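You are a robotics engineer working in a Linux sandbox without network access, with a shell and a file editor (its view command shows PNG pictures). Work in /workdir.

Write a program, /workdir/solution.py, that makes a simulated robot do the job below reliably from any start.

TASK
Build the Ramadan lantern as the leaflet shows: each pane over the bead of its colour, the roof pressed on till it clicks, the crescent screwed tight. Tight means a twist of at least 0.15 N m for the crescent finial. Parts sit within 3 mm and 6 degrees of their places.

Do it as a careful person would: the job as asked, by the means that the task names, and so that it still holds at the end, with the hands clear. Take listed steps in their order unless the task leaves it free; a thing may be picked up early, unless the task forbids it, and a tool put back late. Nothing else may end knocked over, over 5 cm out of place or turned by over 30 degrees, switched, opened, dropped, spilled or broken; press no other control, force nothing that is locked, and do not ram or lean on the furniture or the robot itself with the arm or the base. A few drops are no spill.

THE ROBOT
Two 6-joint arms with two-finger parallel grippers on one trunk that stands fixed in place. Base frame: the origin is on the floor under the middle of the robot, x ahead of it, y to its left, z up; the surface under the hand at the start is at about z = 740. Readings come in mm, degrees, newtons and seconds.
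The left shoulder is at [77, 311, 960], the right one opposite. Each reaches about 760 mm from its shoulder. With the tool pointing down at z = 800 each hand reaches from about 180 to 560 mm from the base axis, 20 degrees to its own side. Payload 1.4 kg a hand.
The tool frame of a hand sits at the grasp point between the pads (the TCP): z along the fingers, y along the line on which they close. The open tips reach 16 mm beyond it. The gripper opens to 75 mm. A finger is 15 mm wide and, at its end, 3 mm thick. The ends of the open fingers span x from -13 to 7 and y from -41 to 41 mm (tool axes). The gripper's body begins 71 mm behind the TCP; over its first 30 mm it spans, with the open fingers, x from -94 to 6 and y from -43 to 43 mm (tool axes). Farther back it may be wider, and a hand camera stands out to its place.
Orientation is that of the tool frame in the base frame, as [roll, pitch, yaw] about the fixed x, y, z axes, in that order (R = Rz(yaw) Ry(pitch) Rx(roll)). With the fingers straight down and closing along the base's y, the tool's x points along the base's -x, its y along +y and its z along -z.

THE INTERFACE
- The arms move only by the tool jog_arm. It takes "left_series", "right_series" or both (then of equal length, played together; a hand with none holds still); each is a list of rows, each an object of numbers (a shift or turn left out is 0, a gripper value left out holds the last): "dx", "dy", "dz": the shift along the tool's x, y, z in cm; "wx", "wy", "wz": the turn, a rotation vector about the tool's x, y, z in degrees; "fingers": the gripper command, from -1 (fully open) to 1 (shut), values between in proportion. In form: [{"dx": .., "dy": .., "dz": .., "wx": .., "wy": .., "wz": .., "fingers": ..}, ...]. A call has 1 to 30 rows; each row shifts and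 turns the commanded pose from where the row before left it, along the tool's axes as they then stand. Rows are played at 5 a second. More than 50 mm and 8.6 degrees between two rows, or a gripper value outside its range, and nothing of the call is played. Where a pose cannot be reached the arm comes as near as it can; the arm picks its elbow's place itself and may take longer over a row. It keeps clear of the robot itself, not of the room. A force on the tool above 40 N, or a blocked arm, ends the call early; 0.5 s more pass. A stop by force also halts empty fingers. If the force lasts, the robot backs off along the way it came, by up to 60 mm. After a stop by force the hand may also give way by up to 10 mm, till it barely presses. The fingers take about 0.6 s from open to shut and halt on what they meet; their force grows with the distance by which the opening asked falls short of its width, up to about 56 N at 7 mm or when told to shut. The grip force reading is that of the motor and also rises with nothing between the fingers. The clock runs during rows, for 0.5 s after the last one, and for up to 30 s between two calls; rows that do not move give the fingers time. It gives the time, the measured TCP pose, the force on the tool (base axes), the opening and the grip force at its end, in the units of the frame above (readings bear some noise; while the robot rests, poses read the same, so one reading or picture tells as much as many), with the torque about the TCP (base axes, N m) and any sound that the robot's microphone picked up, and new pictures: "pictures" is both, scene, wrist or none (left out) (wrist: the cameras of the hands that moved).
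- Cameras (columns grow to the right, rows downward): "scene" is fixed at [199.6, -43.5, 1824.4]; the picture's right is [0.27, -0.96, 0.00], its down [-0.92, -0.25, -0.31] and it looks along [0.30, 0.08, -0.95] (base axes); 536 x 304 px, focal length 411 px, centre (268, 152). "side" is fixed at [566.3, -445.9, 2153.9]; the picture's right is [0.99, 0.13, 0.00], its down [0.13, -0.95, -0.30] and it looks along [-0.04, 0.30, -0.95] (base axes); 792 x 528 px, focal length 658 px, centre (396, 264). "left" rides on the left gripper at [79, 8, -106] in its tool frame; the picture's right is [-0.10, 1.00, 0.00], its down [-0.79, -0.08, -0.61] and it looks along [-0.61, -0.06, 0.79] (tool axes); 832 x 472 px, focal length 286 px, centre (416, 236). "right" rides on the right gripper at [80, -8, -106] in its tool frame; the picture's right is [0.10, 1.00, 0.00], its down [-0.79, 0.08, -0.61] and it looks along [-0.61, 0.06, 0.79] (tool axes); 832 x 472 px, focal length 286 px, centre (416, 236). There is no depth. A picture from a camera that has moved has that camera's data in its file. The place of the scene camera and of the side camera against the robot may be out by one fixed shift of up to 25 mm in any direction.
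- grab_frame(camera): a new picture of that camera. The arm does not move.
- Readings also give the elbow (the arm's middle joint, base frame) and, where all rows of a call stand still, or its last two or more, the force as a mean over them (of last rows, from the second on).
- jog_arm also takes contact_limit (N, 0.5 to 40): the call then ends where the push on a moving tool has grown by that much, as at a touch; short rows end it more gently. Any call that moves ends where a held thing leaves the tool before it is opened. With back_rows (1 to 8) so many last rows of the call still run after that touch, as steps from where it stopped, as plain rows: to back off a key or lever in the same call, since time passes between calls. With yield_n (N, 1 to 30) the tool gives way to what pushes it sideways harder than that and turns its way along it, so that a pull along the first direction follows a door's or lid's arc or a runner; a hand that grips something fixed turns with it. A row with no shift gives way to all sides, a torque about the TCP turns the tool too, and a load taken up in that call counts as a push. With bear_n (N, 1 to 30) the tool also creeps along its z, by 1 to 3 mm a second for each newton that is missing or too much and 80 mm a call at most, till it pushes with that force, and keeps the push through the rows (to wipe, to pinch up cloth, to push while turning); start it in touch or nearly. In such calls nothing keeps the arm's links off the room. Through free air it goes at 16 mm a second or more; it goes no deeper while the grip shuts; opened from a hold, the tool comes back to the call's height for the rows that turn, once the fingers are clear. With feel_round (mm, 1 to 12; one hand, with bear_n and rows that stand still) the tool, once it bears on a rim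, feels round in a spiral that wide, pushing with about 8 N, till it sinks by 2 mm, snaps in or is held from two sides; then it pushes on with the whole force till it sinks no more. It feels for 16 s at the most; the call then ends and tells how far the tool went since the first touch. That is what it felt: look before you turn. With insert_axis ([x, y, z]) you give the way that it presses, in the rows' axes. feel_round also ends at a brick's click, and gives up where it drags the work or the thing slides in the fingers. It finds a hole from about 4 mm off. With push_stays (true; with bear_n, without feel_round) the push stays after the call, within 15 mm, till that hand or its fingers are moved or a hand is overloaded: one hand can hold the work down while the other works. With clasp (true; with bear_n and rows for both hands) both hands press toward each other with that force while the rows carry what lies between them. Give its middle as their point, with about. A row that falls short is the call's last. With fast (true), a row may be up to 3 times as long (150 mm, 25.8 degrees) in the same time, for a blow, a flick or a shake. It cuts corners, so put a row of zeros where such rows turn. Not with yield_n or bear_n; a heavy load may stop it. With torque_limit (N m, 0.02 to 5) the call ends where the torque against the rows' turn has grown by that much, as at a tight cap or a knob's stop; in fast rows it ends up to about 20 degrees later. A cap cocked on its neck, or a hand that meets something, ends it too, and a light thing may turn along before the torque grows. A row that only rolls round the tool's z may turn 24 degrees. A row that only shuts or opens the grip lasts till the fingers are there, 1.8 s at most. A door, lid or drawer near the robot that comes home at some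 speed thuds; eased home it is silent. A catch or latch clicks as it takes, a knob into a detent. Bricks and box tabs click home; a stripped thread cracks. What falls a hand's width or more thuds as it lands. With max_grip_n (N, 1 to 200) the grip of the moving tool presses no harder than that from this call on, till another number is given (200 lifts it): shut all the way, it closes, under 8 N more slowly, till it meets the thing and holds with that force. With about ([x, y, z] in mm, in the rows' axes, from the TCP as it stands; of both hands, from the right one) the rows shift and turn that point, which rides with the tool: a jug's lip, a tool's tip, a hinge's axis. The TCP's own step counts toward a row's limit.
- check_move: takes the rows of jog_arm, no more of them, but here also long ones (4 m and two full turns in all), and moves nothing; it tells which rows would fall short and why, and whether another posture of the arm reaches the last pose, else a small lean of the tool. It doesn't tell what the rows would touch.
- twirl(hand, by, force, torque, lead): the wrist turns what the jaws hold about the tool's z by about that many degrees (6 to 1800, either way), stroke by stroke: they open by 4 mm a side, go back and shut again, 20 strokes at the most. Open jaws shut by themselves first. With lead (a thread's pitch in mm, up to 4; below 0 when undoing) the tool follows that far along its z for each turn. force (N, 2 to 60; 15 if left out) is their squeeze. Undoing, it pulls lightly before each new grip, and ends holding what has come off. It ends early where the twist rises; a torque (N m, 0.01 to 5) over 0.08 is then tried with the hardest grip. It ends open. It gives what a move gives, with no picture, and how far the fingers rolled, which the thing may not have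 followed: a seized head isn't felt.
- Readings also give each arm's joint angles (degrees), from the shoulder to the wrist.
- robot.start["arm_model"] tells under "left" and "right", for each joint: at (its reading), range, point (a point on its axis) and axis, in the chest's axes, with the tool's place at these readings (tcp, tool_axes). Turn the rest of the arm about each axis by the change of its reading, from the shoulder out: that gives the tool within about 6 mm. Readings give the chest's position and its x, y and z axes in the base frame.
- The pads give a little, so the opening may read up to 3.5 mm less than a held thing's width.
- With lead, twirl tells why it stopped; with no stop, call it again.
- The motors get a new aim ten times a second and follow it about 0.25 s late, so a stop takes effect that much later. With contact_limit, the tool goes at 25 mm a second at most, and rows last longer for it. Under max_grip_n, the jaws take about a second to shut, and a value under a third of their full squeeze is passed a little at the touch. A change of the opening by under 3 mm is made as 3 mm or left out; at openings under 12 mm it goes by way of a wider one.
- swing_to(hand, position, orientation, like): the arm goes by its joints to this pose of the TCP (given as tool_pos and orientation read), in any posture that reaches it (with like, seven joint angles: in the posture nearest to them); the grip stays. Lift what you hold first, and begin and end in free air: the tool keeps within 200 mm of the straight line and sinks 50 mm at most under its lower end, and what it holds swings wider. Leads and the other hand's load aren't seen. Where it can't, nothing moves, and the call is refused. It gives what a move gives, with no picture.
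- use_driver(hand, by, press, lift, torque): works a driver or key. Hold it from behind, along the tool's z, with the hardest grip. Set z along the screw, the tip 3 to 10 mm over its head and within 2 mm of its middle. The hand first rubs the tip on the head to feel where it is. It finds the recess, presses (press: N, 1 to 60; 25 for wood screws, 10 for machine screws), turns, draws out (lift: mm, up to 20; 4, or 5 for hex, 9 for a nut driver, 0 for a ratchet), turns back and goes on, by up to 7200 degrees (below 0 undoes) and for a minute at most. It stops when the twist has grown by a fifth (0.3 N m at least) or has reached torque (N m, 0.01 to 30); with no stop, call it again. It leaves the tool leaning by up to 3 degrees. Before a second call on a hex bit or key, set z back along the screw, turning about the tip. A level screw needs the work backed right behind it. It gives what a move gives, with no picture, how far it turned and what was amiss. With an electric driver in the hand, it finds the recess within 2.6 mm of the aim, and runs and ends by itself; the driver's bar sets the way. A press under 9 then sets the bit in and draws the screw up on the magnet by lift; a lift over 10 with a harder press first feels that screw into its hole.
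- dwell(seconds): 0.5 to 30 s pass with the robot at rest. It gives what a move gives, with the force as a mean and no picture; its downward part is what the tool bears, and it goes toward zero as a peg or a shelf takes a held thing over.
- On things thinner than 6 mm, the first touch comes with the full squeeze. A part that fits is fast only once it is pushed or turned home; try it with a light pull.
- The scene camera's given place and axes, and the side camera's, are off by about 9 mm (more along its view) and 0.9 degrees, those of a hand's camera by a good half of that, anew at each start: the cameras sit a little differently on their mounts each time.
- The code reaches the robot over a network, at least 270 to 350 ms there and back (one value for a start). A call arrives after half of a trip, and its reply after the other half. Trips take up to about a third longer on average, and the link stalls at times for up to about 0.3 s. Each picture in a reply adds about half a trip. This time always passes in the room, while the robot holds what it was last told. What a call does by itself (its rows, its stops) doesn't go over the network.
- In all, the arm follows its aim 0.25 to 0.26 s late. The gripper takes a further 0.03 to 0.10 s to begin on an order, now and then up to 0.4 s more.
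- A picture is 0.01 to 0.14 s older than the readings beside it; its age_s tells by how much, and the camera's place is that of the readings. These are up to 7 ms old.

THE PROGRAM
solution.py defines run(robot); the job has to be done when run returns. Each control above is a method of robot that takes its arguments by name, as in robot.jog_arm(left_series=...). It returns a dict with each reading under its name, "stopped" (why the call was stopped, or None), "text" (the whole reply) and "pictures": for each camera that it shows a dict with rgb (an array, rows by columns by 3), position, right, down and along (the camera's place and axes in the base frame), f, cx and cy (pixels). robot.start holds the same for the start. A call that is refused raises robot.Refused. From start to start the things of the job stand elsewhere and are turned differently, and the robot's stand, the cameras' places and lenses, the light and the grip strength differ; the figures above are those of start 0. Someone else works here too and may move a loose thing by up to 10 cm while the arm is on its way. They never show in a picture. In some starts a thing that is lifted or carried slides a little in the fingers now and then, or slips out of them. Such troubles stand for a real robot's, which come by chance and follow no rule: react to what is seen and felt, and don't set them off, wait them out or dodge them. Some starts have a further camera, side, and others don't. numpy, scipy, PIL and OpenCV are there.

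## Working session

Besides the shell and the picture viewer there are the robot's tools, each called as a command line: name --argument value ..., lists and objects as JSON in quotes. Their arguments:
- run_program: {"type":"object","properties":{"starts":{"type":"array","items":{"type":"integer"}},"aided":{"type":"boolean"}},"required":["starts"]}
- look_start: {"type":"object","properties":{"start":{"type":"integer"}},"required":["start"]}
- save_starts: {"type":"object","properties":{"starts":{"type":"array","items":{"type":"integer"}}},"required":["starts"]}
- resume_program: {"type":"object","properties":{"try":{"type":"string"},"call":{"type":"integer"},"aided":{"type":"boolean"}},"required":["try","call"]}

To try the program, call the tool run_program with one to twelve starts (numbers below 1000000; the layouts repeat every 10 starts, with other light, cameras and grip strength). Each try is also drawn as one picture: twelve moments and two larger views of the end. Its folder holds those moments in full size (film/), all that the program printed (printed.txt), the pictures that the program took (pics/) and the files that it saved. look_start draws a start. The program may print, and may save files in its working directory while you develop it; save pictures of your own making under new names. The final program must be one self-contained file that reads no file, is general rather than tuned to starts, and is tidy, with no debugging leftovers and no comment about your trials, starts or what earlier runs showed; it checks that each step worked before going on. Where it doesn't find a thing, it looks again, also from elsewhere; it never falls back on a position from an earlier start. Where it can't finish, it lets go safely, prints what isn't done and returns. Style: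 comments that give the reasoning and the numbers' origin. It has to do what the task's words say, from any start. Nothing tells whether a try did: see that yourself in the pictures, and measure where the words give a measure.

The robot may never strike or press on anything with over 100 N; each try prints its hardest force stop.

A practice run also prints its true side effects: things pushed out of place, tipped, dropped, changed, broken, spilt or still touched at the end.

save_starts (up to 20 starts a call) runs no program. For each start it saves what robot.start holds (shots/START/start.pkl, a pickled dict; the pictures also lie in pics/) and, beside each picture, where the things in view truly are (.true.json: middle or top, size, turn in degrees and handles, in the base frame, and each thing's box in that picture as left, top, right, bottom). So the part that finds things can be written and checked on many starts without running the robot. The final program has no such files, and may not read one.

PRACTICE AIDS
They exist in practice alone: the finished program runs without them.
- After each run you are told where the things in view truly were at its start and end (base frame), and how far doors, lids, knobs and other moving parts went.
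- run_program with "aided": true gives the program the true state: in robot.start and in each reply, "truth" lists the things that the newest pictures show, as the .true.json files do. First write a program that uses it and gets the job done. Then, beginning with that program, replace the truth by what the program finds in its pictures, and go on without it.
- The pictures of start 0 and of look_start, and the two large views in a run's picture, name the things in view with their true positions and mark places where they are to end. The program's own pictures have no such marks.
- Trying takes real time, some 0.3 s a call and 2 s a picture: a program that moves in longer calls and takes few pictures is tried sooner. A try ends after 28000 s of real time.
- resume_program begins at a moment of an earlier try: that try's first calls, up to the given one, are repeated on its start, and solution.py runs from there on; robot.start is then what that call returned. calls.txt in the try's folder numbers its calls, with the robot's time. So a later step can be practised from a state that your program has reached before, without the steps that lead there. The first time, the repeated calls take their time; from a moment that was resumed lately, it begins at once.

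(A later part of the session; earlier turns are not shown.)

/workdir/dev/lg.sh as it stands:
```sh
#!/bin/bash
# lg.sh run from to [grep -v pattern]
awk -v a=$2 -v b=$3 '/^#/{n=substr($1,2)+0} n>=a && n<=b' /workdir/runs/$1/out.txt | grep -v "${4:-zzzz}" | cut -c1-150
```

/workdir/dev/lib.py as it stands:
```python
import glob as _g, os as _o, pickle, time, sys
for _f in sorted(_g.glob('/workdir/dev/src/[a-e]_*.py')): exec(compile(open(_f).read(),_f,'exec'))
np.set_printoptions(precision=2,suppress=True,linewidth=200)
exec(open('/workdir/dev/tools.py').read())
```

run_program --starts '[300,301,302,303,304,305,306,307,308,309,3015,2006]'

```text
start 300: the program ran to its end; ended at 1136 s after 512 calls; force stops 0; side effects: none; picture: runs/040_start300/film.png
truly, at the start (base frame, mm): lantern frame middle [550.0, 26.0, 804.0], turned -114.0 degrees; tall wax candle middle [460.0, 317.0, 795.0], turned -82.0 degrees; red pane middle [524.0, 326.0, 803.0], turned -82.0 degrees; green pane middle [513.0, 402.0, 803.0], turned -82.0 degrees; blue pane middle [535.0, 251.0, 803.0], turned -82.0 degrees; red pane middle [585.0, 412.0, 803.0], turned -82.0 degrees; green pane middle [607.0, 262.0, 803.0], turned -82.0 degrees; blue pane middle [596.0, 337.0, 803.0], turned -82.0 degrees; copper dome middle [562.0, -397.0, 773.0], turned 117.0 degrees; lantern roof middle [512.0, -251.0, 808.0], turned -111.0 degrees; crescent finial middle [427.0, -448.0, 749.0], turned 22.0 degrees; roof board middle [493.0, -281.0, 746.0], turned -77.0 degrees; pane board middle [529.0, 327.0, 756.0], turned -82.0 degrees
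truly, at the end (base frame, mm): lantern frame middle [317.0, 30.0, 804.0], turned -137.0 degrees; tall wax candle middle [317.0, 30.0, 807.0], turned -116.0 degrees; red pane middle [282.0, 69.0, 815.0], turned -137.0 degrees; green pane middle [267.0, 19.0, 815.0], turned -77.0 degrees; blue pane middle [302.0, -20.0, 815.0], turned 164.0 degrees; red pane middle [352.0, -8.0, 815.0], turned -137.0 degrees; green pane middle [368.0, 42.0, 815.0], turned -77.0 degrees; blue pane middle [332.0, 80.0, 815.0], turned 163.0 degrees; copper dome middle [317.0, 30.0, 937.0], turned -168.0 degrees; lantern roof middle [317.0, 30.0, 916.0], turned -77.0 degrees; crescent finial middle [317.0, 30.0, 985.0], turned 153.0 degrees; roof board middle [494.0, -279.0, 746.0], turned -76.0 degrees; pane board middle [529.0, 327.0, 756.0], turned -82.0 degrees
#474 STOP stopped in row 28 (left hand): the torque grew by the amount asked; the commanded pose is now the measured one
#492 STOP stopped in row 10 (left hand): the torque grew by the amount asked; the commanded pose is now the measured one
The lantern is built.

start 301: the program ran to its end; ended at 1015 s after 442 calls; force stops 0; side effects: none; picture: runs/040_start301/film.png
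truly, at the start (base frame, mm): lantern frame middle [557.0, 27.0, 804.0], turned 81.0 degrees; tall wax candle middle [405.0, 374.0, 795.0], turned -91.0 degrees; red pane middle [470.0, 373.0, 803.0], turned -91.0 degrees; green pane middle [471.0, 449.0, 803.0], turned -91.0 degrees; blue pane middle [469.0, 297.0, 803.0], turned -91.0 degrees; red pane middle [544.0, 448.0, 803.0], turned -91.0 degrees; green pane middle [542.0, 296.0, 803.0], turned -91.0 degrees; blue pane middle [543.0, 372.0, 803.0], turned -91.0 degrees; copper dome middle [504.0, -382.0, 768.0], turned 42.0 degrees; lantern roof middle [492.0, -185.0, 808.0], turned -87.0 degrees; crescent finial middle [432.0, -379.0, 756.0], turned 8.0 degrees; roof board middle [495.0, -237.0, 746.0], turned -87.0 degrees; pane board middle [475.0, 373.0, 756.0], turned -91.0 degrees
truly, at the end (base frame, mm): lantern frame middle [284.0, 7.0, 804.0], turned 96.0 degrees; tall wax candle middle [283.0, 8.0, 807.0], turned -159.0 degrees; red pane middle [232.0, 3.0, 815.0], turned -85.0 degrees; green pane middle [262.0, -40.0, 815.0], turned 156.0 degrees; blue pane middle [254.0, 50.0, 815.0], turned -144.0 degrees; red pane middle [336.0, 13.0, 815.0], turned -84.0 degrees; green pane middle [305.0, 55.0, 815.0], turned 156.0 degrees; blue pane middle [314.0, -35.0, 815.0], turned -145.0 degrees; copper dome middle [283.0, 8.0, 937.0], turned 134.0 degrees; lantern roof middle [284.0, 7.0, 916.0], turned -25.0 degrees; crescent finial middle [284.0, 7.0, 985.0], turned 78.0 degrees; pane board middle [475.0, 373.0, 756.0], turned -91.0 degrees; roof board middle [498.0, -236.0, 746.0], turned -85.0 degrees
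#423 STOP stopped in row 8 (right hand): the torque grew by the amount asked; the commanded pose is now the measured one
The lantern is built.

start 302: the program ran to its end; ended at 1203 s after 539 calls; force stops 0; side effects: none; picture: runs/040_start302/film.png
truly, at the start (base frame, mm): lantern frame middle [526.0, -15.0, 804.0], turned 114.0 degrees; tall wax candle middle [459.0, 323.0, 795.0], turned -84.0 degrees; red pane middle [524.0, 330.0, 803.0], turned -84.0 degrees; green pane middle [516.0, 406.0, 803.0], turned -84.0 degrees; blue pane middle [531.0, 255.0, 803.0], turned -84.0 degrees; red pane middle [588.0, 413.0, 803.0], turned -84.0 degrees; green pane middle [604.0, 262.0, 803.0], turned -84.0 degrees; blue pane middle [596.0, 338.0, 803.0], turned -84.0 degrees; copper dome middle [436.0, -422.0, 768.0], turned -24.0 degrees; lantern roof middle [486.0, -247.0, 808.0], turned 139.0 degrees; crescent finial middle [510.0, -383.0, 761.0], turned -16.0 degrees; roof board middle [535.0, -300.0, 746.0], turned -90.0 degrees; pane board middle [529.0, 331.0, 756.0], turned -84.0 degrees
truly, at the end (base frame, mm): lantern frame middle [320.0, 0.0, 804.0], turned 99.0 degrees; tall wax candle middle [320.0, 0.0, 807.0], turned -135.0 degrees; red pane middle [268.0, -7.0, 815.0], turned -81.0 degrees; green pane middle [300.0, -49.0, 815.0], turned 159.0 degrees; blue pane middle [288.0, 41.0, 815.0], turned -141.0 degrees; red pane middle [371.0, 7.0, 815.0], turned -82.0 degrees; green pane middle [339.0, 48.0, 815.0], turned 159.0 degrees; blue pane middle [353.0, -41.0, 815.0], turned -142.0 degrees; copper dome middle [320.0, 1.0, 937.0], turned 95.0 degrees; lantern roof middle [320.0, 0.0, 916.0], turned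 159.0 degrees; crescent finial middle [320.0, 0.0, 985.0], turned 121.0 degrees; pane board middle [528.0, 331.0, 756.0], turned -84.0 degrees; roof board middle [535.0, -300.0, 746.0], turned -90.0 degrees
#200 STOP stopped in row 16 (left hand): the held thing left the tool; the commanded pose is now the measured one
blue pane: stopped in row 16 (left hand): the held thing left the tool; the commanded pose is now the measured one; trying again
#525 STOP stopped in row 3 (right hand): the torque grew by the amount asked; the commanded pose is now the measured one
The lantern is built.

start 303: the program ran to its end; ended at 1052 s after 483 calls; force stops 0; side effects: none; picture: runs/040_start303/film.png
truly, at the start (base frame, mm): lantern frame middle [564.0, -31.0, 804.0], turned -11.0 degrees; tall wax candle middle [406.0, 275.0, 795.0], turned -80.0 degrees; red pane middle [470.0, 287.0, 803.0], turned -80.0 degrees; green pane middle [457.0, 361.0, 803.0], turned -80.0 degrees; blue pane middle [483.0, 212.0, 803.0], turned -80.0 degrees; red pane middle [529.0, 374.0, 803.0], turned -80.0 degrees; green pane middle [555.0, 224.0, 803.0], turned -80.0 degrees; blue pane middle [542.0, 299.0, 803.0], turned -80.0 degrees; copper dome middle [515.0, -321.0, 773.0], turned -173.0 degrees; lantern roof middle [401.0, -477.0, 803.0], turned -63.0 degrees; crescent finial middle [378.0, -323.0, 753.0], turned 56.0 degrees; pane board middle [475.0, 287.0, 756.0], turned -80.0 degrees; roof board middle [486.0, -345.0, 746.0], turned -84.0 degrees
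truly, at the end (base frame, mm): lantern frame middle [317.0, 28.0, 804.0], turned -17.0 degrees; tall wax candle middle [317.0, 28.0, 807.0], turned -112.0 degrees; red pane middle [301.0, -22.0, 815.0], turned 163.0 degrees; green pane middle [281.0, 66.0, 815.0], turned -137.0 degrees; blue pane middle [266.0, 16.0, 815.0], turned -78.0 degrees; red pane middle [332.0, 78.0, 815.0], turned 163.0 degrees; green pane middle [352.0, -10.0, 815.0], turned -137.0 degrees; blue pane middle [367.0, 40.0, 815.0], turned -77.0 degrees; copper dome middle [317.0, 27.0, 937.0], turned -130.0 degrees; lantern roof middle [317.0, 28.0, 916.0], turned 43.0 degrees; crescent finial middle [316.0, 28.0, 985.0], turned 113.0 degrees; pane board middle [475.0, 287.0, 756.0], turned -80.0 degrees; roof board middle [486.0, -345.0, 746.0], turned -84.0 degrees
#425 STOP stopped in row 10 (left hand): the torque grew by the amount asked; the commanded pose is now the measured one
#465 STOP stopped in row 16 (left hand): the torque grew by the amount asked; the commanded pose is now the measured one
The lantern is built.

start 304: the program ran to its end; ended at 1179 s after 561 calls; force stops 0; side effects: none; picture: runs/040_start304/film.png
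truly, at the start (base frame, mm): lantern frame middle [516.0, -16.0, 804.0], turned 88.0 degrees; tall wax candle middle [412.0, 324.0, 795.0], turned -85.0 degrees; red pane middle [477.0, 330.0, 803.0], turned -85.0 degrees; green pane middle [470.0, 406.0, 803.0], turned -85.0 degrees; blue pane middle [483.0, 254.0, 803.0], turned -85.0 degrees; red pane middle [543.0, 412.0, 803.0], turned -85.0 degrees; green pane middle [556.0, 261.0, 803.0], turned -85.0 degrees; blue pane middle [549.0, 336.0, 803.0], turned -85.0 degrees; copper dome middle [518.0, -421.0, 773.0], turned -132.0 degrees; lantern roof middle [396.0, -270.0, 808.0], turned -59.0 degrees; crescent finial middle [384.0, -438.0, 749.0], turned -109.0 degrees; roof board middle [485.0, -300.0, 746.0], turned -90.0 degrees; pane board middle [482.0, 331.0, 756.0], turned -85.0 degrees
truly, at the end (base frame, mm): lantern frame middle [320.0, 12.0, 804.0], turned 99.0 degrees; tall wax candle middle [321.0, 12.0, 807.0], turned 150.0 degrees; red pane middle [269.0, 5.0, 815.0], turned -81.0 degrees; green pane middle [302.0, -36.0, 815.0], turned 159.0 degrees; blue pane middle [288.0, 53.0, 815.0], turned -141.0 degrees; red pane middle [372.0, 20.0, 815.0], turned -81.0 degrees; green pane middle [339.0, 61.0, 815.0], turned 159.0 degrees; blue pane middle [353.0, -28.0, 815.0], turned -142.0 degrees; copper dome middle [321.0, 12.0, 937.0], turned -61.0 degrees; lantern roof middle [320.0, 12.0, 916.0], turned -22.0 degrees; crescent finial middle [320.0, 12.0, 985.0], turned 47.0 degrees; pane board middle [481.0, 331.0, 756.0], turned -85.0 degrees; roof board middle [485.0, -300.0, 746.0], turned -90.0 degrees
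#546 STOP stopped in row 14 (right hand): the torque grew by the amount asked; the commanded pose is now the measured one
The lantern is built.

start 305: the program ran to its end; ended at 1135 s after 498 calls; force stops 0; side effects: none; picture: runs/040_start305/film.png
truly, at the start (base frame, mm): lantern frame middle [521.0, -134.0, 804.0], turned -140.0 degrees; tall wax candle middle [452.0, 175.0, 795.0], turned -91.0 degrees; red pane middle [517.0, 174.0, 803.0], turned -91.0 degrees; green pane middle [518.0, 250.0, 803.0], turned -91.0 degrees; blue pane middle [516.0, 98.0, 803.0], turned -91.0 degrees; red pane middle [591.0, 249.0, 803.0], turned -91.0 degrees; green pane middle [589.0, 97.0, 803.0], turned -91.0 degrees; blue pane middle [590.0, 173.0, 803.0], turned -91.0 degrees; copper dome middle [596.0, -596.0, 768.0], turned 47.0 degrees; lantern roof middle [465.0, -392.0, 808.0], turned 127.0 degrees; crescent finial middle [426.0, -553.0, 749.0], turned -10.0 degrees; roof board middle [535.0, -450.0, 746.0], turned -90.0 degrees; pane board middle [522.0, 174.0, 756.0], turned -91.0 degrees
truly, at the end (base frame, mm): lantern frame middle [321.0, 15.0, 804.0], turned -144.0 degrees; tall wax candle middle [321.0, 15.0, 807.0], turned -129.0 degrees; red pane middle [289.0, 57.0, 815.0], turned -144.0 degrees; green pane middle [269.0, 10.0, 815.0], turned -84.0 degrees; blue pane middle [300.0, -33.0, 815.0], turned 157.0 degrees; red pane middle [352.0, -27.0, 815.0], turned -144.0 degrees; green pane middle [372.0, 21.0, 815.0], turned -83.0 degrees; blue pane middle [342.0, 62.0, 815.0], turned 156.0 degrees; copper dome middle [321.0, 15.0, 937.0], turned 146.0 degrees; lantern roof middle [321.0, 15.0, 916.0],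 turned -143.0 degrees; crescent finial middle [321.0, 15.0, 985.0], turned 139.0 degrees; roof board middle [536.0, -450.0, 746.0], turned -90.0 degrees; pane board middle [522.0, 174.0, 756.0], turned -91.0 degrees
finial: the lantern is not where it was; trying again
#483 STOP stopped in row 28 (right hand): the torque grew by the amount asked; the commanded pose is now the measured one
The lantern is built.

start 306: the program ran to its end; ended at 604 s after 323 calls; force stops 0; side effects: none; picture: runs/040_start306/film.png
truly, at the start (base frame, mm): lantern frame middle [557.0, 13.0, 804.0], turned -72.0 degrees; tall wax candle middle [408.0, 305.0, 795.0], turned -94.0 degrees; red pane middle [473.0, 300.0, 803.0], turned -94.0 degrees; green pane middle [479.0, 376.0, 803.0], turned -94.0 degrees; blue pane middle [467.0, 224.0, 803.0], turned -94.0 degrees; red pane middle [552.0, 370.0, 803.0], turned -94.0 degrees; green pane middle [540.0, 218.0, 803.0], turned -94.0 degrees; blue pane middle [546.0, 294.0, 803.0], turned -94.0 degrees; copper dome middle [530.0, -418.0, 773.0], turned -118.0 degrees; lantern roof middle [393.0, -300.0, 807.0], turned -121.0 degrees; crescent finial middle [415.0, -485.0, 753.0], turned -129.0 degrees; pane board middle [478.0, 299.0, 756.0], turned -94.0 degrees; roof board middle [489.0, -359.0, 746.0], turned -97.0 degrees
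truly, at the end (base frame, mm): lantern frame middle [312.0, 23.0, 804.0], turned -80.0 degrees; tall wax candle middle [287.0, 268.0, 783.0], turned -31.0 degrees; red pane middle [473.0, 300.0, 803.0], turned -94.0 degrees; green pane middle [479.0, 376.0, 803.0], turned -94.0 degrees; blue pane middle [467.0, 224.0, 803.0], turned -94.0 degrees; red pane middle [552.0, 370.0, 803.0], turned -94.0 degrees; green pane middle [540.0, 218.0, 803.0], turned -94.0 degrees; blue pane middle [546.0, 294.0, 803.0], turned -94.0 degrees; copper dome middle [530.0, -418.0, 773.0], turned -118.0 degrees; lantern roof middle [393.0, -300.0, 807.0], turned -121.0 degrees; crescent finial middle [415.0, -485.0, 753.0], turned -129.0 degrees; pane board middle [478.0, 299.0, 756.0], turned -94.0 degrees; roof board middle [489.0, -359.0, 746.0], turned -97.0 degrees
candle: it stuck on its way down; trying again
candle: it would not go in; trying again
candle: it would not go in; trying again
Stopped, as it lies out of reach. Not done: candle, red pane, red pane, green pane, green pane, blue pane, blue pane, roof, dome, finial, screwing.

start 307: the program ran to its end; ended at 1074 s after 473 calls; force stops 0; side effects: none; picture: runs/040_start307/film.png
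truly, at the start (base frame, mm): lantern frame middle [420.0, -155.0, 804.0], turned 116.0 degrees; tall wax candle middle [412.0, 203.0, 795.0], turned -86.0 degrees; red pane middle [477.0, 208.0, 803.0], turned -86.0 degrees; green pane middle [472.0, 284.0, 803.0], turned -86.0 degrees; blue pane middle [483.0, 132.0, 803.0], turned -86.0 degrees; red pane middle [545.0, 289.0, 803.0], turned -86.0 degrees; green pane middle [555.0, 137.0, 803.0], turned -86.0 degrees; blue pane middle [550.0, 213.0, 803.0], turned -86.0 degrees; copper dome middle [504.0, -575.0, 773.0], turned 171.0 degrees; lantern roof middle [505.0, -422.0, 808.0], turned -101.0 degrees; crescent finial middle [410.0, -515.0, 761.0], turned -166.0 degrees; pane board middle [482.0, 208.0, 756.0], turned -86.0 degrees; roof board middle [496.0, -473.0, 746.0], turned -101.0 degrees
truly, at the end (base frame, mm): lantern frame middle [302.0, 0.0, 804.0], turned 100.0 degrees; tall wax candle middle [302.0, -1.0, 807.0], turned -121.0 degrees; red pane middle [251.0, -9.0, 815.0], turned -80.0 degrees; green pane middle [284.0, -49.0, 815.0], turned 160.0 degrees; blue pane middle [269.0, 40.0, 815.0], turned -140.0 degrees; red pane middle [353.0, 8.0, 815.0], turned -80.0 degrees; green pane middle [319.0, 48.0, 815.0], turned 159.0 degrees; blue pane middle [335.0, -41.0, 815.0], turned -141.0 degrees; copper dome middle [302.0, 0.0, 937.0], turned -105.0 degrees; lantern roof middle [302.0, 0.0, 916.0], turned -21.0 degrees; crescent finial middle [302.0, 0.0, 985.0], turned 176.0 degrees; roof board middle [496.0, -473.0, 746.0], turned -101.0 degrees; pane board middle [482.0, 208.0, 756.0], turned -86.0 degrees
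#460 STOP stopped in row 23 (right hand): the torque grew by the amount asked; the commanded pose is now the measured one
The lantern is built.

start 308: the program ran to its end; ended at 1072 s after 483 calls; force stops 0; side effects: none; picture: runs/040_start308/film.png
truly, at the start (base frame, mm): lantern frame middle [464.0, -145.0, 804.0], turned 147.0 degrees; tall wax candle middle [406.0, 188.0, 795.0], turned -85.0 degrees; red pane middle [471.0, 194.0, 803.0], turned -85.0 degrees; green pane middle [464.0, 269.0, 803.0], turned -85.0 degrees; blue pane middle [478.0, 118.0, 803.0], turned -85.0 degrees; red pane middle [537.0, 276.0, 803.0], turned -85.0 degrees; green pane middle [550.0, 124.0, 803.0], turned -85.0 degrees; blue pane middle [544.0, 200.0, 803.0], turned -85.0 degrees; copper dome middle [549.0, -572.0, 773.0], turned 25.0 degrees; lantern roof middle [436.0, -395.0, 808.0], turned 145.0 degrees; crescent finial middle [576.0, -412.0, 753.0], turned -105.0 degrees; pane board middle [476.0, 194.0, 756.0], turned -85.0 degrees; roof board middle [482.0, -452.0, 746.0], turned -95.0 degrees
truly, at the end (base frame, mm): lantern frame middle [304.0, 6.0, 804.0], turned 156.0 degrees; tall wax candle middle [304.0, 6.0, 807.0], turned -125.0 degrees; red pane middle [283.0, -43.0, 815.0], turned 156.0 degrees; green pane middle [273.0, 48.0, 815.0], turned -144.0 degrees; blue pane middle [252.0, 0.0, 815.0], turned -84.0 degrees; red pane middle [325.0, 53.0, 815.0], turned 156.0 degrees; green pane middle [335.0, -36.0, 815.0], turned -144.0 degrees; blue pane middle [356.0, 11.0, 815.0], turned -84.0 degrees; copper dome middle [305.0, 6.0, 937.0], turned 100.0 degrees; lantern roof middle [304.0, 6.0, 916.0], turned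 -144.0 degrees; crescent finial middle [304.0, 6.0, 985.0], turned 54.0 degrees; roof board middle [481.0, -451.0, 746.0], turned -95.0 degrees; pane board middle [476.0, 194.0, 756.0], turned -85.0 degrees
#469 STOP stopped in row 14 (right hand): the torque grew by the amount asked; the commanded pose is now the measured one
The lantern is built.

start 309: the program ran to its end; ended at 1403 s after 619 calls; force stops 0; side effects: none; picture: runs/040_start309/film.png
truly, at the start (base frame, mm): lantern frame middle [527.0, -68.0, 804.0], turned 47.0 degrees; tall wax candle middle [411.0, 290.0, 795.0], turned -81.0 degrees; red pane middle [476.0, 300.0, 803.0], turned -81.0 degrees; green pane middle [464.0, 375.0, 803.0], turned -81.0 degrees; blue pane middle [488.0, 225.0, 803.0], turned -81.0 degrees; red pane middle [536.0, 387.0, 803.0], turned -81.0 degrees; green pane middle [560.0, 237.0, 803.0], turned -81.0 degrees; blue pane middle [548.0, 312.0, 803.0], turned -81.0 degrees; copper dome middle [508.0, -488.0, 768.0], turned 89.0 degrees; lantern roof middle [517.0, -289.0, 808.0], turned -174.0 degrees; crescent finial middle [408.0, -404.0, 757.0], turned -56.0 degrees; pane board middle [481.0, 301.0, 756.0], turned -81.0 degrees; roof board middle [501.0, -339.0, 746.0], turned -94.0 degrees
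truly, at the end (base frame, mm): lantern frame middle [314.0, 6.0, 804.0], turned 38.0 degrees; tall wax candle middle [315.0, 6.0, 807.0], turned -133.0 degrees; red pane middle [282.0, 48.0, 815.0], turned -142.0 degrees; green pane middle [263.0, -1.0, 815.0], turned -82.0 degrees; blue pane middle [334.0, 55.0, 815.0], turned -22.0 degrees; red pane middle [347.0, -34.0, 815.0], turned -142.0 degrees; green pane middle [366.0, 14.0, 815.0], turned -82.0 degrees; blue pane middle [295.0, -42.0, 815.0], turned 158.0 degrees; copper dome middle [315.0, 6.0, 937.0], turned -170.0 degrees; lantern roof middle [314.0, 6.0, 916.0], turned -142.0 degrees; crescent finial middle [314.0, 6.0, 985.0], turned -179.0 degrees; pane board middle [480.0, 301.0, 756.0], turned -81.0 degrees; roof board middle [502.0, -339.0, 746.0], turned -94.0 degrees
#234 STOP stopped in row 17 (left hand): the held thing left the tool; the commanded pose is now the measured one
blue pane: stopped in row 17 (left hand): the held thing left the tool; the commanded pose is now the measured one; trying again
#549 STOP stopped in row 5 (right hand): the torque grew by the amount asked; the commanded pose is now the measured one
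#604 STOP stopped in row 22 (right hand): the torque grew by the amount asked; the commanded pose is now the measured one
The lantern is built.

start 3015: the program ran to its end; ended at 1315 s after 674 calls; force stops 0; side effects: none; picture: runs/040_start3015/film.png
truly, at the start (base frame, mm): lantern frame middle [521.0, -134.0, 804.0], turned -140.0 degrees; tall wax candle middle [452.0, 175.0, 795.0], turned -91.0 degrees; red pane middle [517.0, 174.0, 803.0], turned -91.0 degrees; green pane middle [518.0, 250.0, 803.0], turned -91.0 degrees; blue pane middle [516.0, 98.0, 803.0], turned -91.0 degrees; red pane middle [591.0, 249.0, 803.0], turned -91.0 degrees; green pane middle [589.0, 97.0, 803.0], turned -91.0 degrees; blue pane middle [590.0, 173.0, 803.0], turned -91.0 degrees; copper dome middle [596.0, -596.0, 768.0], turned 47.0 degrees; lantern roof middle [465.0, -392.0, 808.0], turned 127.0 degrees; crescent finial middle [426.0, -553.0, 749.0], turned -10.0 degrees; roof board middle [535.0, -450.0, 746.0], turned -90.0 degrees; pane board middle [522.0, 174.0, 756.0], turned -91.0 degrees
truly, at the end (base frame, mm): lantern frame middle [320.0, 14.0, 804.0], turned -143.0 degrees; tall wax candle middle [320.0, 14.0, 807.0], turned -127.0 degrees; red pane middle [289.0, 55.0, 815.0], turned -142.0 degrees; green pane middle [269.0, 8.0, 815.0], turned -82.0 degrees; blue pane middle [301.0, -34.0, 815.0], turned 157.0 degrees; red pane middle [352.0, -28.0, 815.0], turned -143.0 degrees; green pane middle [372.0, 20.0, 815.0], turned -82.0 degrees; blue pane middle [341.0, 62.0, 815.0], turned 157.0 degrees; copper dome middle [321.0, 14.0, 937.0], turned 165.0 degrees; lantern roof middle [320.0, 14.0, 916.0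], turned -142.0 degrees; crescent finial middle [320.0, 14.0, 985.0], turned 139.0 degrees; roof board middle [535.0, -449.0, 746.0], turned -90.0 degrees; pane board middle [522.0, 174.0, 756.0], turned -91.0 degrees
#374 STOP stopped in row 6 (right hand): the held thing left the tool; the commanded pose is now the measured one
dome: stopped in row 6 (right hand): the held thing left the tool; the commanded pose is now the measured one; trying again
finial: it would not go in; trying again
#660 STOP stopped in row 28 (right hand): the torque grew by the amount asked; the commanded pose is now the measured one
The lantern is built.

start 2006: the program ran to its end; ended at 1091 s after 489 calls; force stops 0; side effects: none; picture: runs/040_start2006/film.png
truly, at the start (base frame, mm): lantern frame middle [557.0, 13.0, 804.0], turned -72.0 degrees; tall wax candle middle [408.0, 305.0, 795.0], turned -94.0 degrees; red pane middle [473.0, 300.0, 803.0], turned -94.0 degrees; green pane middle [479.0, 376.0, 803.0], turned -94.0 degrees; blue pane middle [467.0, 224.0, 803.0], turned -94.0 degrees; red pane middle [552.0, 370.0, 803.0], turned -94.0 degrees; green pane middle [540.0, 218.0, 803.0], turned -94.0 degrees; blue pane middle [546.0, 294.0, 803.0], turned -94.0 degrees; copper dome middle [530.0, -418.0, 773.0], turned -118.0 degrees; lantern roof middle [393.0, -300.0, 807.0], turned -121.0 degrees; crescent finial middle [415.0, -485.0, 753.0], turned -129.0 degrees; pane board middle [478.0, 299.0, 756.0], turned -94.0 degrees; roof board middle [489.0, -359.0, 746.0], turned -97.0 degrees
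truly, at the end (base frame, mm): lantern frame middle [316.0, 31.0, 804.0], turned -80.0 degrees; tall wax candle middle [316.0, 30.0, 807.0], turned -129.0 degrees; red pane middle [264.0, 22.0, 815.0], turned -80.0 degrees; green pane middle [299.0, -18.0, 815.0], turned 160.0 degrees; blue pane middle [283.0, 71.0, 815.0], turned -140.0 degrees; red pane middle [368.0, 40.0, 815.0], turned -80.0 degrees; green pane middle [335.0, 79.0, 815.0], turned 160.0 degrees; blue pane middle [349.0, -10.0, 815.0], turned -140.0 degrees; copper dome middle [316.0, 30.0, 937.0], turned -53.0 degrees; lantern roof middle [316.0, 31.0, 916.0], turned -80.0 degrees; crescent finial middle [316.0, 31.0, 985.0], turned 36.0 degrees; pane board middle [478.0, 299.0, 756.0], turned -94.0 degrees; roof board middle [490.0, -357.0, 746.0], turned -97.0 degrees
#377 TEXT right hand out of reach, approached as far as the arm can: row 1 (row 1: joint 4 at its end (1 is at the shoulder); short by 19.0 mm and 6.0 degrees)
finial: the arm fell short; trying again
#470 STOP stopped in row 28 (left hand): the torque grew by the amount asked; the commanded pose is now the measured one
The lantern is built.
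```

```bash
cd /workdir/dev; ./lg.sh 040_start306 28 330 | head -230
```

```text
#28 lantern 0.84 523 [316.1 21.8 738.7 | yaw -19.4 tilt 0.3]
#28 errors [ 0.   -0.79  0.84  0.15 -4.03 -0.34  0.49  0.29 -0.42] [317.0 22.2 739.9 | yaw -19.4 tilt 0.2]
#29 lantern 0.87 498 [315.5 19.8 740.1 | yaw -19.5 tilt 1.1]
#29 errors [ 0.   -0.81  0.93  0.22 -4.26 -0.13  0.41  0.4   0.06] [317.2 20.1 740.4 | yaw -19.7 tilt 0.9]
#30 lantern 0.88 559 [318.8 19.6 740.1 | yaw -19.7 tilt 0.6]
#30 errors [ 0.   -0.98  1.16  0.14 -4.41  0.07  0.47  0.44 -0.29] [318.1 17.4 740.1 | yaw -20.0 tilt 0.4]
#31 lantern 0.87 537 [372.4 52.5 738.7 | yaw -20.3 tilt 0.4]
#31 errors [-0.   -1.04  1.19  0.07 -4.37  0.13  0.65  0.37 -0.42] [372.7 53.2 739.6 | yaw -20.3 tilt 0.3]
#33 lantern 0.86 631 [361.0 66.7 739.3 | yaw -17.1 tilt 0.1]
#33 errors [ 0.   -0.36  1.01  1.66  0.96  0.5   0.54 -0.14 -0.09] [361.2 66.7 739.6 | yaw -17.1 tilt 0.1]
#34 lantern 0.88 567 [360.1 70.7 738.5 | yaw -17.1 tilt 0.4]
#34 errors [ 0.   -0.54  0.98  1.91  0.78  0.9   0.74  0.53  0.81] [360.9 68.9 739.0 | yaw -17.5 tilt 0.1]
#34 beads [[0.0, 1.2, 0.0], [0.0, 0.0, 1.5], [1.8, 0.0, 0.0]]
#34 STATE 0
#34 ===== candle
#34 merit 10.99 left
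#35 follow 0.91 441 [358.4 65.6 740.5 | yaw -17.6 tilt 0.6]
#44 lantern 0.88 622 [303.8 25.9 739.8 | yaw -18.9 tilt 0.1]
#44 errors [ 0.   -0.57  1.01  1.89  0.77  0.9   0.79  0.53  0.81] [303.8 25.9 739.9 | yaw -18.9 tilt 0.1]
#45 spot candle 0.8 88 [396.0 310.1 758.2 | yaw -0.0 tilt 0.9]
#46 spot candle 0.8 88 [396.3 308.4 758.9 | yaw -0.0 tilt 2.2]
#46 plan 69.1 160.0 [ 0.  0. 76.] [-3.51 -1.07  0.83  0.72 -8.86  4.33]
#47 spot candle 0.85 88 [395.0 307.4 756.5 | yaw -0.0 tilt 1.7]
#47 plan 68.51 160.0 [ 0.  0. 76.] [ 1.28 -0.06 -0.53 -1.79  0.49 -5.67]
#48 spot candle 0.93 88 [394.5 307.5 754.9 | yaw -0.0 tilt 0.8]
#48 plan 68.54 160.0 [ 0.  0. 76.] [-0.89  0.89  0.35  1.28  0.61  5.13]
#54 short 0.04 False
#55 grip 19.0 [-1.1  -0.57 -0.46]
#56 turn 18.08 0
#57 held 0.64 78 False [-0.3  -0.15 -0.18 -0.17  0.38  0.03]
#57 follow 0.9 447 [300.8 24.0 741.0 | yaw -19.0 tilt 0.1]
#57 enter 28.55 [ 5.14  1.64 50.55  0.11 -7.49  0.1 ]
#59 held 0.75 78 True [-0.04  0.37  0.41  0.18 -0.03  0.05]
#59 follow 0.9 429 [300.1 23.0 740.6 | yaw -19.3 tilt 0.2]
#59 enter 10.18 [ 1.04  0.15 32.18 -0.4  -0.74  0.06]
#68 sunk [3.11 1.1  9.32]
#69 held 0.72 79 True [-0.18  0.52  0.61  0.31  0.32  0.05]
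#69 follow 0.89 435 [300.9 23.8 739.8 | yaw -19.2 tilt 0.1]
#69 enter 9.92 [ 2.92  0.04 31.92 -0.51  0.25  0.25]
#70 held 0.72 79 True [-0.5   0.63  0.93  0.43  0.53  0.05]
#70 follow 0.9 433 [300.5 23.2 741.6 | yaw -19.3 tilt 0.2]
#70 enter 9.75 [ 2.91  0.1  31.75 -0.35  0.13  0.13]
#81 sunk [-3.55  0.82 -4.65]
#82 held 0.79 76 True [-0.85  0.59  0.56  0.66 -2.46 -0.05]
#82 follow 0.89 437 [301.2 22.7 740.3 | yaw -19.3 tilt 0.4]
#82 enter -3.37 [-0.53  0.11 18.63 -0.17  1.16  0.09]
#86 down 17.84 [ 0.69 -0.25 17.84  0.02  0.26  0.11]
candle: it stuck on its way down; trying again
#89 turn 11.95 0
#90 held 0.71 81 True [-1.63  1.02  1.47  0.86  0.11  0.02]
#90 follow 0.9 471 [302.5 24.7 740.0 | yaw -19.1 tilt 0.2]
#90 enter 17.97 [-3.4  -2.01 39.97 -0.04  2.98 -0.3 ]
#91 held 0.71 83 True [-0.92  0.79  0.84  0.69 -0.94  0.01]
#91 follow 0.89 460 [301.6 23.1 741.3 | yaw -19.3 tilt 0.3]
#91 enter 4.85 [-3.16  0.77 26.85 -0.07 -0.02  0.29]
#102 sunk [-1.48  1.54 -4.02]
#103 held 0.78 78 True [-1.69  0.84  1.03  1.08 -2.29 -0.12]
#103 follow 0.9 462 [303.2 23.8 740.1 | yaw -19.2 tilt 0.3]
#103 enter -3.1 [-0.41 -0.13 18.9   0.96  1.01  0.39]
#105 held 0.64 82 True [-1.43  1.04  1.42  1.09 -0.12 -0.06]
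#105 follow 0.91 457 [302.5 23.8 741.6 | yaw -19.1 tilt 0.2]
#105 enter -2.96 [-3.09  0.15 19.04  0.68  2.62  0.13]
#106 held 0.75 78 True [-0.55  0.58  0.61  0.42 -0.42  0.04]
#106 follow 0.9 455 [301.7 23.2 741.4 | yaw -19.4 tilt 0.3]
#106 enter 5.39 [-2.76  0.77 27.39  0.54 -0.03  0.13]
#117 sunk [-0.23  1.67 -3.16]
#118 held 0.68 83 True [-1.28  1.08  1.5   1.28  1.4  -0.13]
#118 follow 0.91 459 [303.8 23.7 740.0 | yaw -19.1 tilt 0.4]
#118 enter -2.27 [-3.14 -0.02 19.73  1.32  4.74 -0.08]
#119 held 0.72 79 True [-0.45  0.43  0.73  0.32  0.64  0.02]
#119 follow 0.9 447 [302.2 23.7 741.4 | yaw -19.3 tilt 0.3]
#119 enter 2.79 [-2.51  0.69 24.79  0.82 -0.24  0.34]
#131 sunk [ 1.16 -0.52 -2.99]
#132 held 0.79 80 True [-0.63  0.45  1.46  0.61  3.82 -0.09]
#132 follow 0.9 465 [302.2 22.6 740.1 | yaw -19.3 tilt 0.3]
#132 enter -1.91 [-1.04  0.05 20.09  2.2   4.91  0.39]
#133 held 0.63 80 True [ 0.04  0.47  0.57  0.66  2.05 -0.11]
#133 follow 0.89 434 [301.4 23.1 741.5 | yaw -19.3 tilt 0.2]
#133 enter 4.07 [ 0.81  0.59 26.07 -0.05 -1.75  0.02]
#146 sunk [ 0.91 -0.95 -4.55]
#147 held 0.68 78 True [-0.41  0.6   0.21  1.17 -1.37 -0.25]
#147 follow 0.89 426 [300.6 22.6 740.7 | yaw -19.3 tilt 0.2]
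#147 enter -3.46 [ 4.14 -0.68 18.54  0.27 -4.78 -0.58]
#148 held 0.79 79 True [ 0.07  0.72  1.32  0.64  5.51 -0.02]
#148 follow 0.9 453 [302.0 23.7 740.4 | yaw -19.2 tilt 0.2]
#148 enter 7.47 [-4.24 -1.19 29.47  0.73  5.76 -0.21]
#149 held 0.66 80 True [ 0.01  0.34  1.14  0.35  4.63 -0.04]
#149 follow 0.89 431 [301.9 23.4 741.4 | yaw -19.3 tilt 0.3]
#149 enter 4.39 [-1.61  0.63 26.39  0.28 -0.25  0.26]
#159 sunk [ 0.39  0.14 -4.38]
#160 held 0.67 80 True [-0.05  0.36  1.19  0.65  4.32 -0.14]
#160 follow 0.89 427 [303.1 24.4 740.5 | yaw -19.0 tilt 0.2]
#160 enter -3.51 [ 0.2  -0.09 18.49  1.1   1.38  0.26]
#161 held 0.66 80 True [ 0.31  0.47  0.21  0.97  1.13 -0.24]
#161 follow 0.89 427 [301.9 22.9 742.0 | yaw -19.3 tilt 0.4]
#161 enter 4.35 [ 4.44 -1.05 26.35 -0.18 -3.36  0.17]
#162 held 0.65 80 True [ 0.42  0.46  0.98  0.62  5.04 -0.1 ]
#162 follow 0.89 439 [302.0 24.1 740.7 | yaw -19.1 tilt 0.1]
#162 enter 7.22 [-0.72 -2.79 29.22  0.3   2.77 -0.29]
#163 held 0.65 80 True [ 0.22  0.45  0.71  0.79  3.08 -0.18]
#163 follow 0.89 423 [301.3 22.8 741.6 | yaw -19.3 tilt 0.2]
#163 enter 4.08 [ 2.53 -0.62 26.08 -0.18 -1.88  0.34]
#175 sunk [ 0.71  0.11 -4.54]
#176 held 0.68 80 True [-0.25  0.35  1.06  0.61  2.81 -0.13]
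#176 follow 0.88 416 [300.2 22.0 740.6 | yaw -19.4 tilt 0.3]
#176 enter -3.81 [ 2.15 -0.19 18.19  1.81 -1.49 -0.33]
#177 held 0.69 80 True [ 0.39  0.61  0.42  0.91  2.88 -0.17]
#177 follow 0.9 438 [301.9 23.8 741.0 | yaw -19.2 tilt 0.3]
#177 enter 6.49 [ 2.25 -2.02 28.49 -0.05 -0.21 -0.19]
#185 sunk [-0.94  0.17 -1.98]
#186 held 0.7 80 True [ 0.1   0.51  0.56  0.99  2.22 -0.22]
#186 follow 0.89 449 [302.4 23.8 740.5 | yaw -19.2 tilt 0.2]
#186 enter -1.7 [ 2.75 -0.41 20.3   0.19  1.02  0.1 ]
#187 held 0.65 80 True [-0.24  0.42  1.17  0.72  4.5  -0.16]
#187 follow 0.89 445 [301.0 22.7 741.4 | yaw -19.3 tilt 0.2]
#187 enter 5.76 [-1.67  0.88 27.76 -0.06  2.    0.09]
#188 held 0.66 80 True [ 0.    0.35  1.17  0.55  4.53 -0.1 ]
candle: it would not go in; trying again
#190 turn 11.18 0
#191 held 0.65 80 True [-0.26  0.41  1.4   0.59  5.32 -0.1 ]
#191 follow 0.89 442 [302.6 23.4 740.6 | yaw -19.3 tilt 0.6]
#191 enter 20.84 [-4.25  0.5  42.84 -0.16  0.13  0.03]
#192 held 0.61 83 True [-0.52  0.79  1.57  1.14  5.37 -0.17]
#192 follow 0.88 429 [303.2 23.9 741.0 | yaw -19.1 tilt 0.7]
#192 enter 5.92 [-1.6  -1.09 27.92 -0.74  0.13 -0.08]
#199 sunk [ 0.1  -0.47 -4.21]
#200 held 0.61 74 False [-0.21  0.08  0.22  0.12  0.15 -0.04]
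#200 follow 0.87 434 [303.6 23.9 740.8 | yaw -19.1 tilt 0.8]
#200 enter -0.89 [ 2.5  -0.54 21.11  1.14 -1.28 -0.51]
#201 held 0.59 74 True [-0.66 -0.22  1.15 -0.01  0.1   0.01]
#201 follow 0.89 431 [302.8 23.5 742.0 | yaw -19.1 tilt 0.9]
#201 enter -1.42 [ 3.26 -0.56 20.58  0.25 -0.67 -0.21]
#202 held 0.64 75 False [-1.64 -0.25  0.69 -0.3   2.61  0.33]
#202 follow 0.89 427 [301.6 22.1 741.8 | yaw -19.4 tilt 0.8]
#202 enter -0.09 [-1.85 -0.26 21.91  0.39  6.19 -0.1 ]
#203 held 0.62 75 True [-2.07 -0.56  0.95 -0.72  3.93  0.67]
#203 follow 0.9 401 [301.5 22.9 741.3 | yaw -19.5 tilt 0.7]
#203 enter 6.08 [-0.68 -0.98 28.08  0.5   1.58 -0.31]
#211 sunk [-0.47  0.15 -8.99]
#212 held 0.63 74 False [-0.58 -0.08  0.69  0.04  0.35  0.02]
#212 follow 0.89 399 [303.0 24.3 741.1 | yaw -19.2 tilt 0.7]
#212 enter -9.32 [ 6.4  -1.38 12.68  0.96 -5.83  0.4 ]
#213 held 0.65 75 True [ 0.29  0.06 -0.17 -0.34  0.89  0.2 ]
#213 follow 0.88 426 [303.2 23.5 741.9 | yaw -19.2 tilt 0.8]
#213 enter 5.27 [ 0.25 -0.36 27.27  0.31  0.13 -0.04]
#221 sunk [-0.21 -0.31  0.58]
#222 held 0.64 75 True [ 0.27  0.06 -0.21 -0.42  1.1   0.24]
#222 follow 0.88 436 [303.4 23.2 740.3 | yaw -19.2 tilt 0.8]
#222 enter 2.24 [ 1.35 -0.11 24.24  1.72  0.55 -0.42]
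#223 held 0.64 75 True [ 0.34  0.08 -0.2  -0.39  0.73  0.23]
#223 follow 0.87 428 [302.2 22.5 741.6 | yaw -19.4 tilt 0.7]
#223 enter 4.95 [ 0.03 -2.15 26.95  0.03 -0.28 -0.08]
#229 sunk [ 0.2  -0.45  2.49]
#230 held 0.64 75 True [ 0.07 -0.01  0.16 -0.31  0.68  0.2 ]
#230 follow 0.87 428 [301.8 22.4 740.5 | yaw -19.4 tilt 0.8]
#230 enter 3.27 [-0.75 -0.7  25.27  0.34 -0.7  -0.19]
#231 held 0.66 75 True [ 0.46  0.02 -0.1  -0.53  1.55  0.32]
#231 follow 0.88 438 [303.2 23.8 741.8 | yaw -19.1 tilt 0.8]
#231 enter 8.28 [-3.64 -0.1  30.28 -0.22  0.78 -0.4 ]
#242 sunk [-0.12 -0.66  1.3 ]
#243 held 0.65 75 True [ 0.1  -0.07  0.06 -0.33 -0.08  0.2 ]
#243 follow 0.87 433 [302.8 23.8 740.8 | yaw -19.2 tilt 0.7]
#243 enter 2.24 [ 2.7  -0.06 24.24  0.39 -0.54  0.06]
#244 held 0.67 75 True [ 0.2   0.08  0.05 -0.34  0.55  0.19]
#244 follow 0.87 428 [301.8 22.5 741.8 | yaw -19.4 tilt 0.8]
#244 enter 4.05 [-0.61 -1.66 26.05 -0.02  0.6   0.19]
#247 sunk [-1.09 -1.12  2.88]
#248 held 0.67 75 True [ 0.22  0.14  0.07 -0.08  1.09  0.04]
#248 follow 0.88 434 [301.8 22.6 740.9 | yaw -19.4 tilt 0.8]
#248 enter 3.73 [-1.99 -2.85 25.73 -0.02  1.22  0.28]
#249 held 0.66 76 True [ 0.55 -0.07  0.03 -0.85  4.26  0.53]
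#249 follow 0.88 435 [301.8 22.9 741.5 | yaw -19.5 tilt 0.6]
#249 enter 6.54 [-2.37  2.52 28.54  1.16  3.43 -0.26]
#250 held 0.7 76 True [ 0.78 -0.18 -0.2  -0.7   2.37  0.42]
#250 follow 0.88 413 [301.8 22.9 741.7 | yaw -19.4 tilt 0.6]
#250 enter 7.65 [ 3.77  1.16 29.65  0.06 -1.81 -0.55]
#262 sunk [ 1.65  0.44 -9.71]
#263 held 0.58 75 True [ 0.08 -0.19  0.51 -0.09  0.83  0.08]
#263 follow 0.88 406 [302.0 24.0 741.3 | yaw -19.3 tilt 0.6]
#263 enter -9.62 [ 6.34 -1.33 12.38  1.29 -4.37 -0.32]
#264 held 0.61 75 True [ 0.36 -0.06  0.27 -0.28  0.52  0.18]
#264 follow 0.88 431 [303.2 23.9 741.5 | yaw -19.1 tilt 0.8]
#264 enter 5.52 [-3.78  0.83 27.52  0.18 -0.66 -0.2 ]
#273 sunk [-0.5  -1.65  2.84]
#274 held 0.64 75 True [ 0.87  0.14 -0.11 -0.32  1.92  0.19]
#274 follow 0.89 427 [302.9 23.5 740.8 | yaw -19.2 tilt 0.8]
#274 enter 3.76 [-5.3  -0.99 25.76  0.42  1.03 -0.15]
#275 held 0.67 75 True [ 0.99 -0.03 -0.2  -0.65  2.6   0.36]
candle: it would not go in; trying again
#277 turn 19.84 0
#278 held 0.78 76 True [ 1.68 -0.22 -0.03 -1.19  5.84  0.72]
#278 aside 70.37 [280.0 270.0 740.0 | yaw 61.8 tilt 0.0]
#290 wick 0.1 24
#290 wick 0.03 24
#290 spot candle 0.55 94 [345.2 333.7 752.7 | yaw -99.9 tilt 88.1]
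#291 spot candle 0.58 88 [672.8 411.5 754.5 | yaw 0.0 tilt 1.6]
#292 wick 0.77 24
#292 wick 0.18 24
#292 spot candle 0.64 98 [671.6 222.4 759.9 | yaw -75.0 tilt 75.8]
#294 wick 0.08 24
#294 wick 0.4 24
#294 spot candle 0.62 102 [680.8 210.6 754.6 | yaw 90.2 tilt 83.7]
#295 wick 0.0 0
#295 wick 0.68 24
#295 spot candle 0.5 69 [693.4 91.4 756.4 | yaw -103.3 tilt 88.3]
#296 wick 0.19 24
#296 wick 0.0 0
#296 spot candle 0.66 95 [537.9 244.2 796.3 | yaw 8.7 tilt 120.7]
#298 wick 0.0 0
#298 wick 0.67 24
#298 spot candle 0.05 81 [534.2 249.8 793.0 | yaw -10.9 tilt 129.1]
#299 spot candle 0.56 88 [273.7 275.0 746.4 | yaw 0.0 tilt 0.5]
#300 wick 0.55 24
#300 wick 0.0 0
#300 spot candle 0.68 102 [693.9 82.5 752.3 | yaw 91.9 tilt 58.9]
#301 wick 0.04 24
#301 wick 0.0 0
#301 spot candle 0.53 101 [640.9 139.5 791.1 | yaw -97.8 tilt 117.0]
#302 wick 0.62 24
#302 wick 0.0 0
#302 spot candle 0.57 101 [702.7 78.2 749.0 | yaw 174.9 tilt 59.3]
#304 lantern 0.83 526 [314.9 14.2 739.5 | yaw -21.8 tilt 0.1]
#304 errors [ 0.   -0.99  1.11  0.13 -4.37  0.12  0.63  0.36 -0.38] [314.9 14.4 739.6 | yaw -21.8 tilt 0.0]
#305 wick 0.0 0
#305 wick 0.12 24
#305 spot candle 0.85 83 [517.6 358.4 756.3 | yaw 74.7 tilt 65.1]
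#305 neighbours [('red pane', '[571.3 368.7 750.5 | yaw 100.1 tilt 4.5]'), ('red pane', '[491.2 297.8 749.1 | yaw 84.9 tilt 0.7]'), ('green pane', '[4
#308 lantern 0.87 634 [302.3 23.7 739.9 | yaw -19.3 tilt 0.2]
#308 errors [ 0.   -0.52  0.93  1.93  0.76  0.94  0.75  0.58  0.83] [302.3 23.7 739.9 | yaw -19.3 tilt 0.1]
#309 spot candle 0.29 88 [688.4 149.7 761.1 | yaw -0.0 tilt 3.2]
```

```bash
cd /workdir/dev; cat ov.py; python ov.py 040_start306 2 3 48,57,59,69,82,103,132,212,278 candle
```

```text
# ov.py run scale ncol call[,call..] [name filter]: overlays of the last fit of each (call, shape)
from lib import *
run,sc,nc=sys.argv[1],float(sys.argv[2]),int(sys.argv[3]); calls=[int(c) for c in sys.argv[4].split(',')]; flt=sys.argv[5] if len(sys.argv)>5 else ''
R=records(run); ims=[]
def shape_of(r):
    if r.get('shape'): s=copy.copy(FRAME); s.__dict__=shapes[r['shape']]; return s
    return {s.name:s for s in (FRAME,ROOF,DOME,FINIAL,CANDLE,*PANES.values())}[r['name']]
shapes={r['key']:r['data'] for r in R if r['kind']=='shape'}
for c in calls:
    F=[r for r in R if r['kind']=='fit' and r['call']==c and r['name']!='hand' and flt in r['name']]; best={}
    for r in F:
        if r['name'] not in best or r['score']>=best[r['name']]['score']-.02: best[r['name']]=r
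    if not best: continue
    for r in best.values(): print(c,r['name'],r['caller'],round(r['score'],2),r['count'],show(r['pose']))
    im=overlay(view_of(run,F[-1]),[(shape_of(r),r['pose']) for r in best.values()],sc=sc); cv2.putText(im,str(c),(3,14),0,.5,(255,255,255)); ims.append(im)
sheet(ims,nc,'../pics/m.png')
48 candle <genexpr> 0.93 88 [394.5 307.5 754.9 | yaw -0.0 tilt 0.8]
57 candle fit 0.64 78 [305.4 21.2 815.6 | yaw -49.0 tilt 7.5]
59 candle fit 0.75 78 [300.8 22.5 796.8 | yaw -49.2 tilt 1.0]
69 candle fit 0.72 79 [302.8 21.7 795.8 | yaw -48.9 tilt 0.5]
82 candle fit 0.79 76 [300.7 23.3 782.9 | yaw -49.2 tilt 0.8]
103 candle fit 0.78 78 [302.6 23.9 783.0 | yaw -18.8 tilt 1.2]
132 candle fit 0.79 80 [301.1 23.1 784.2 | yaw -18.8 tilt 5.1]
212 candle fit 0.63 74 [307.8 29.2 777.7 | yaw 56.1 tilt 5.2]
278 candle fit 0.78 76 [287.0 378.3 908.2 | yaw -13.1 tilt 12.3]
```

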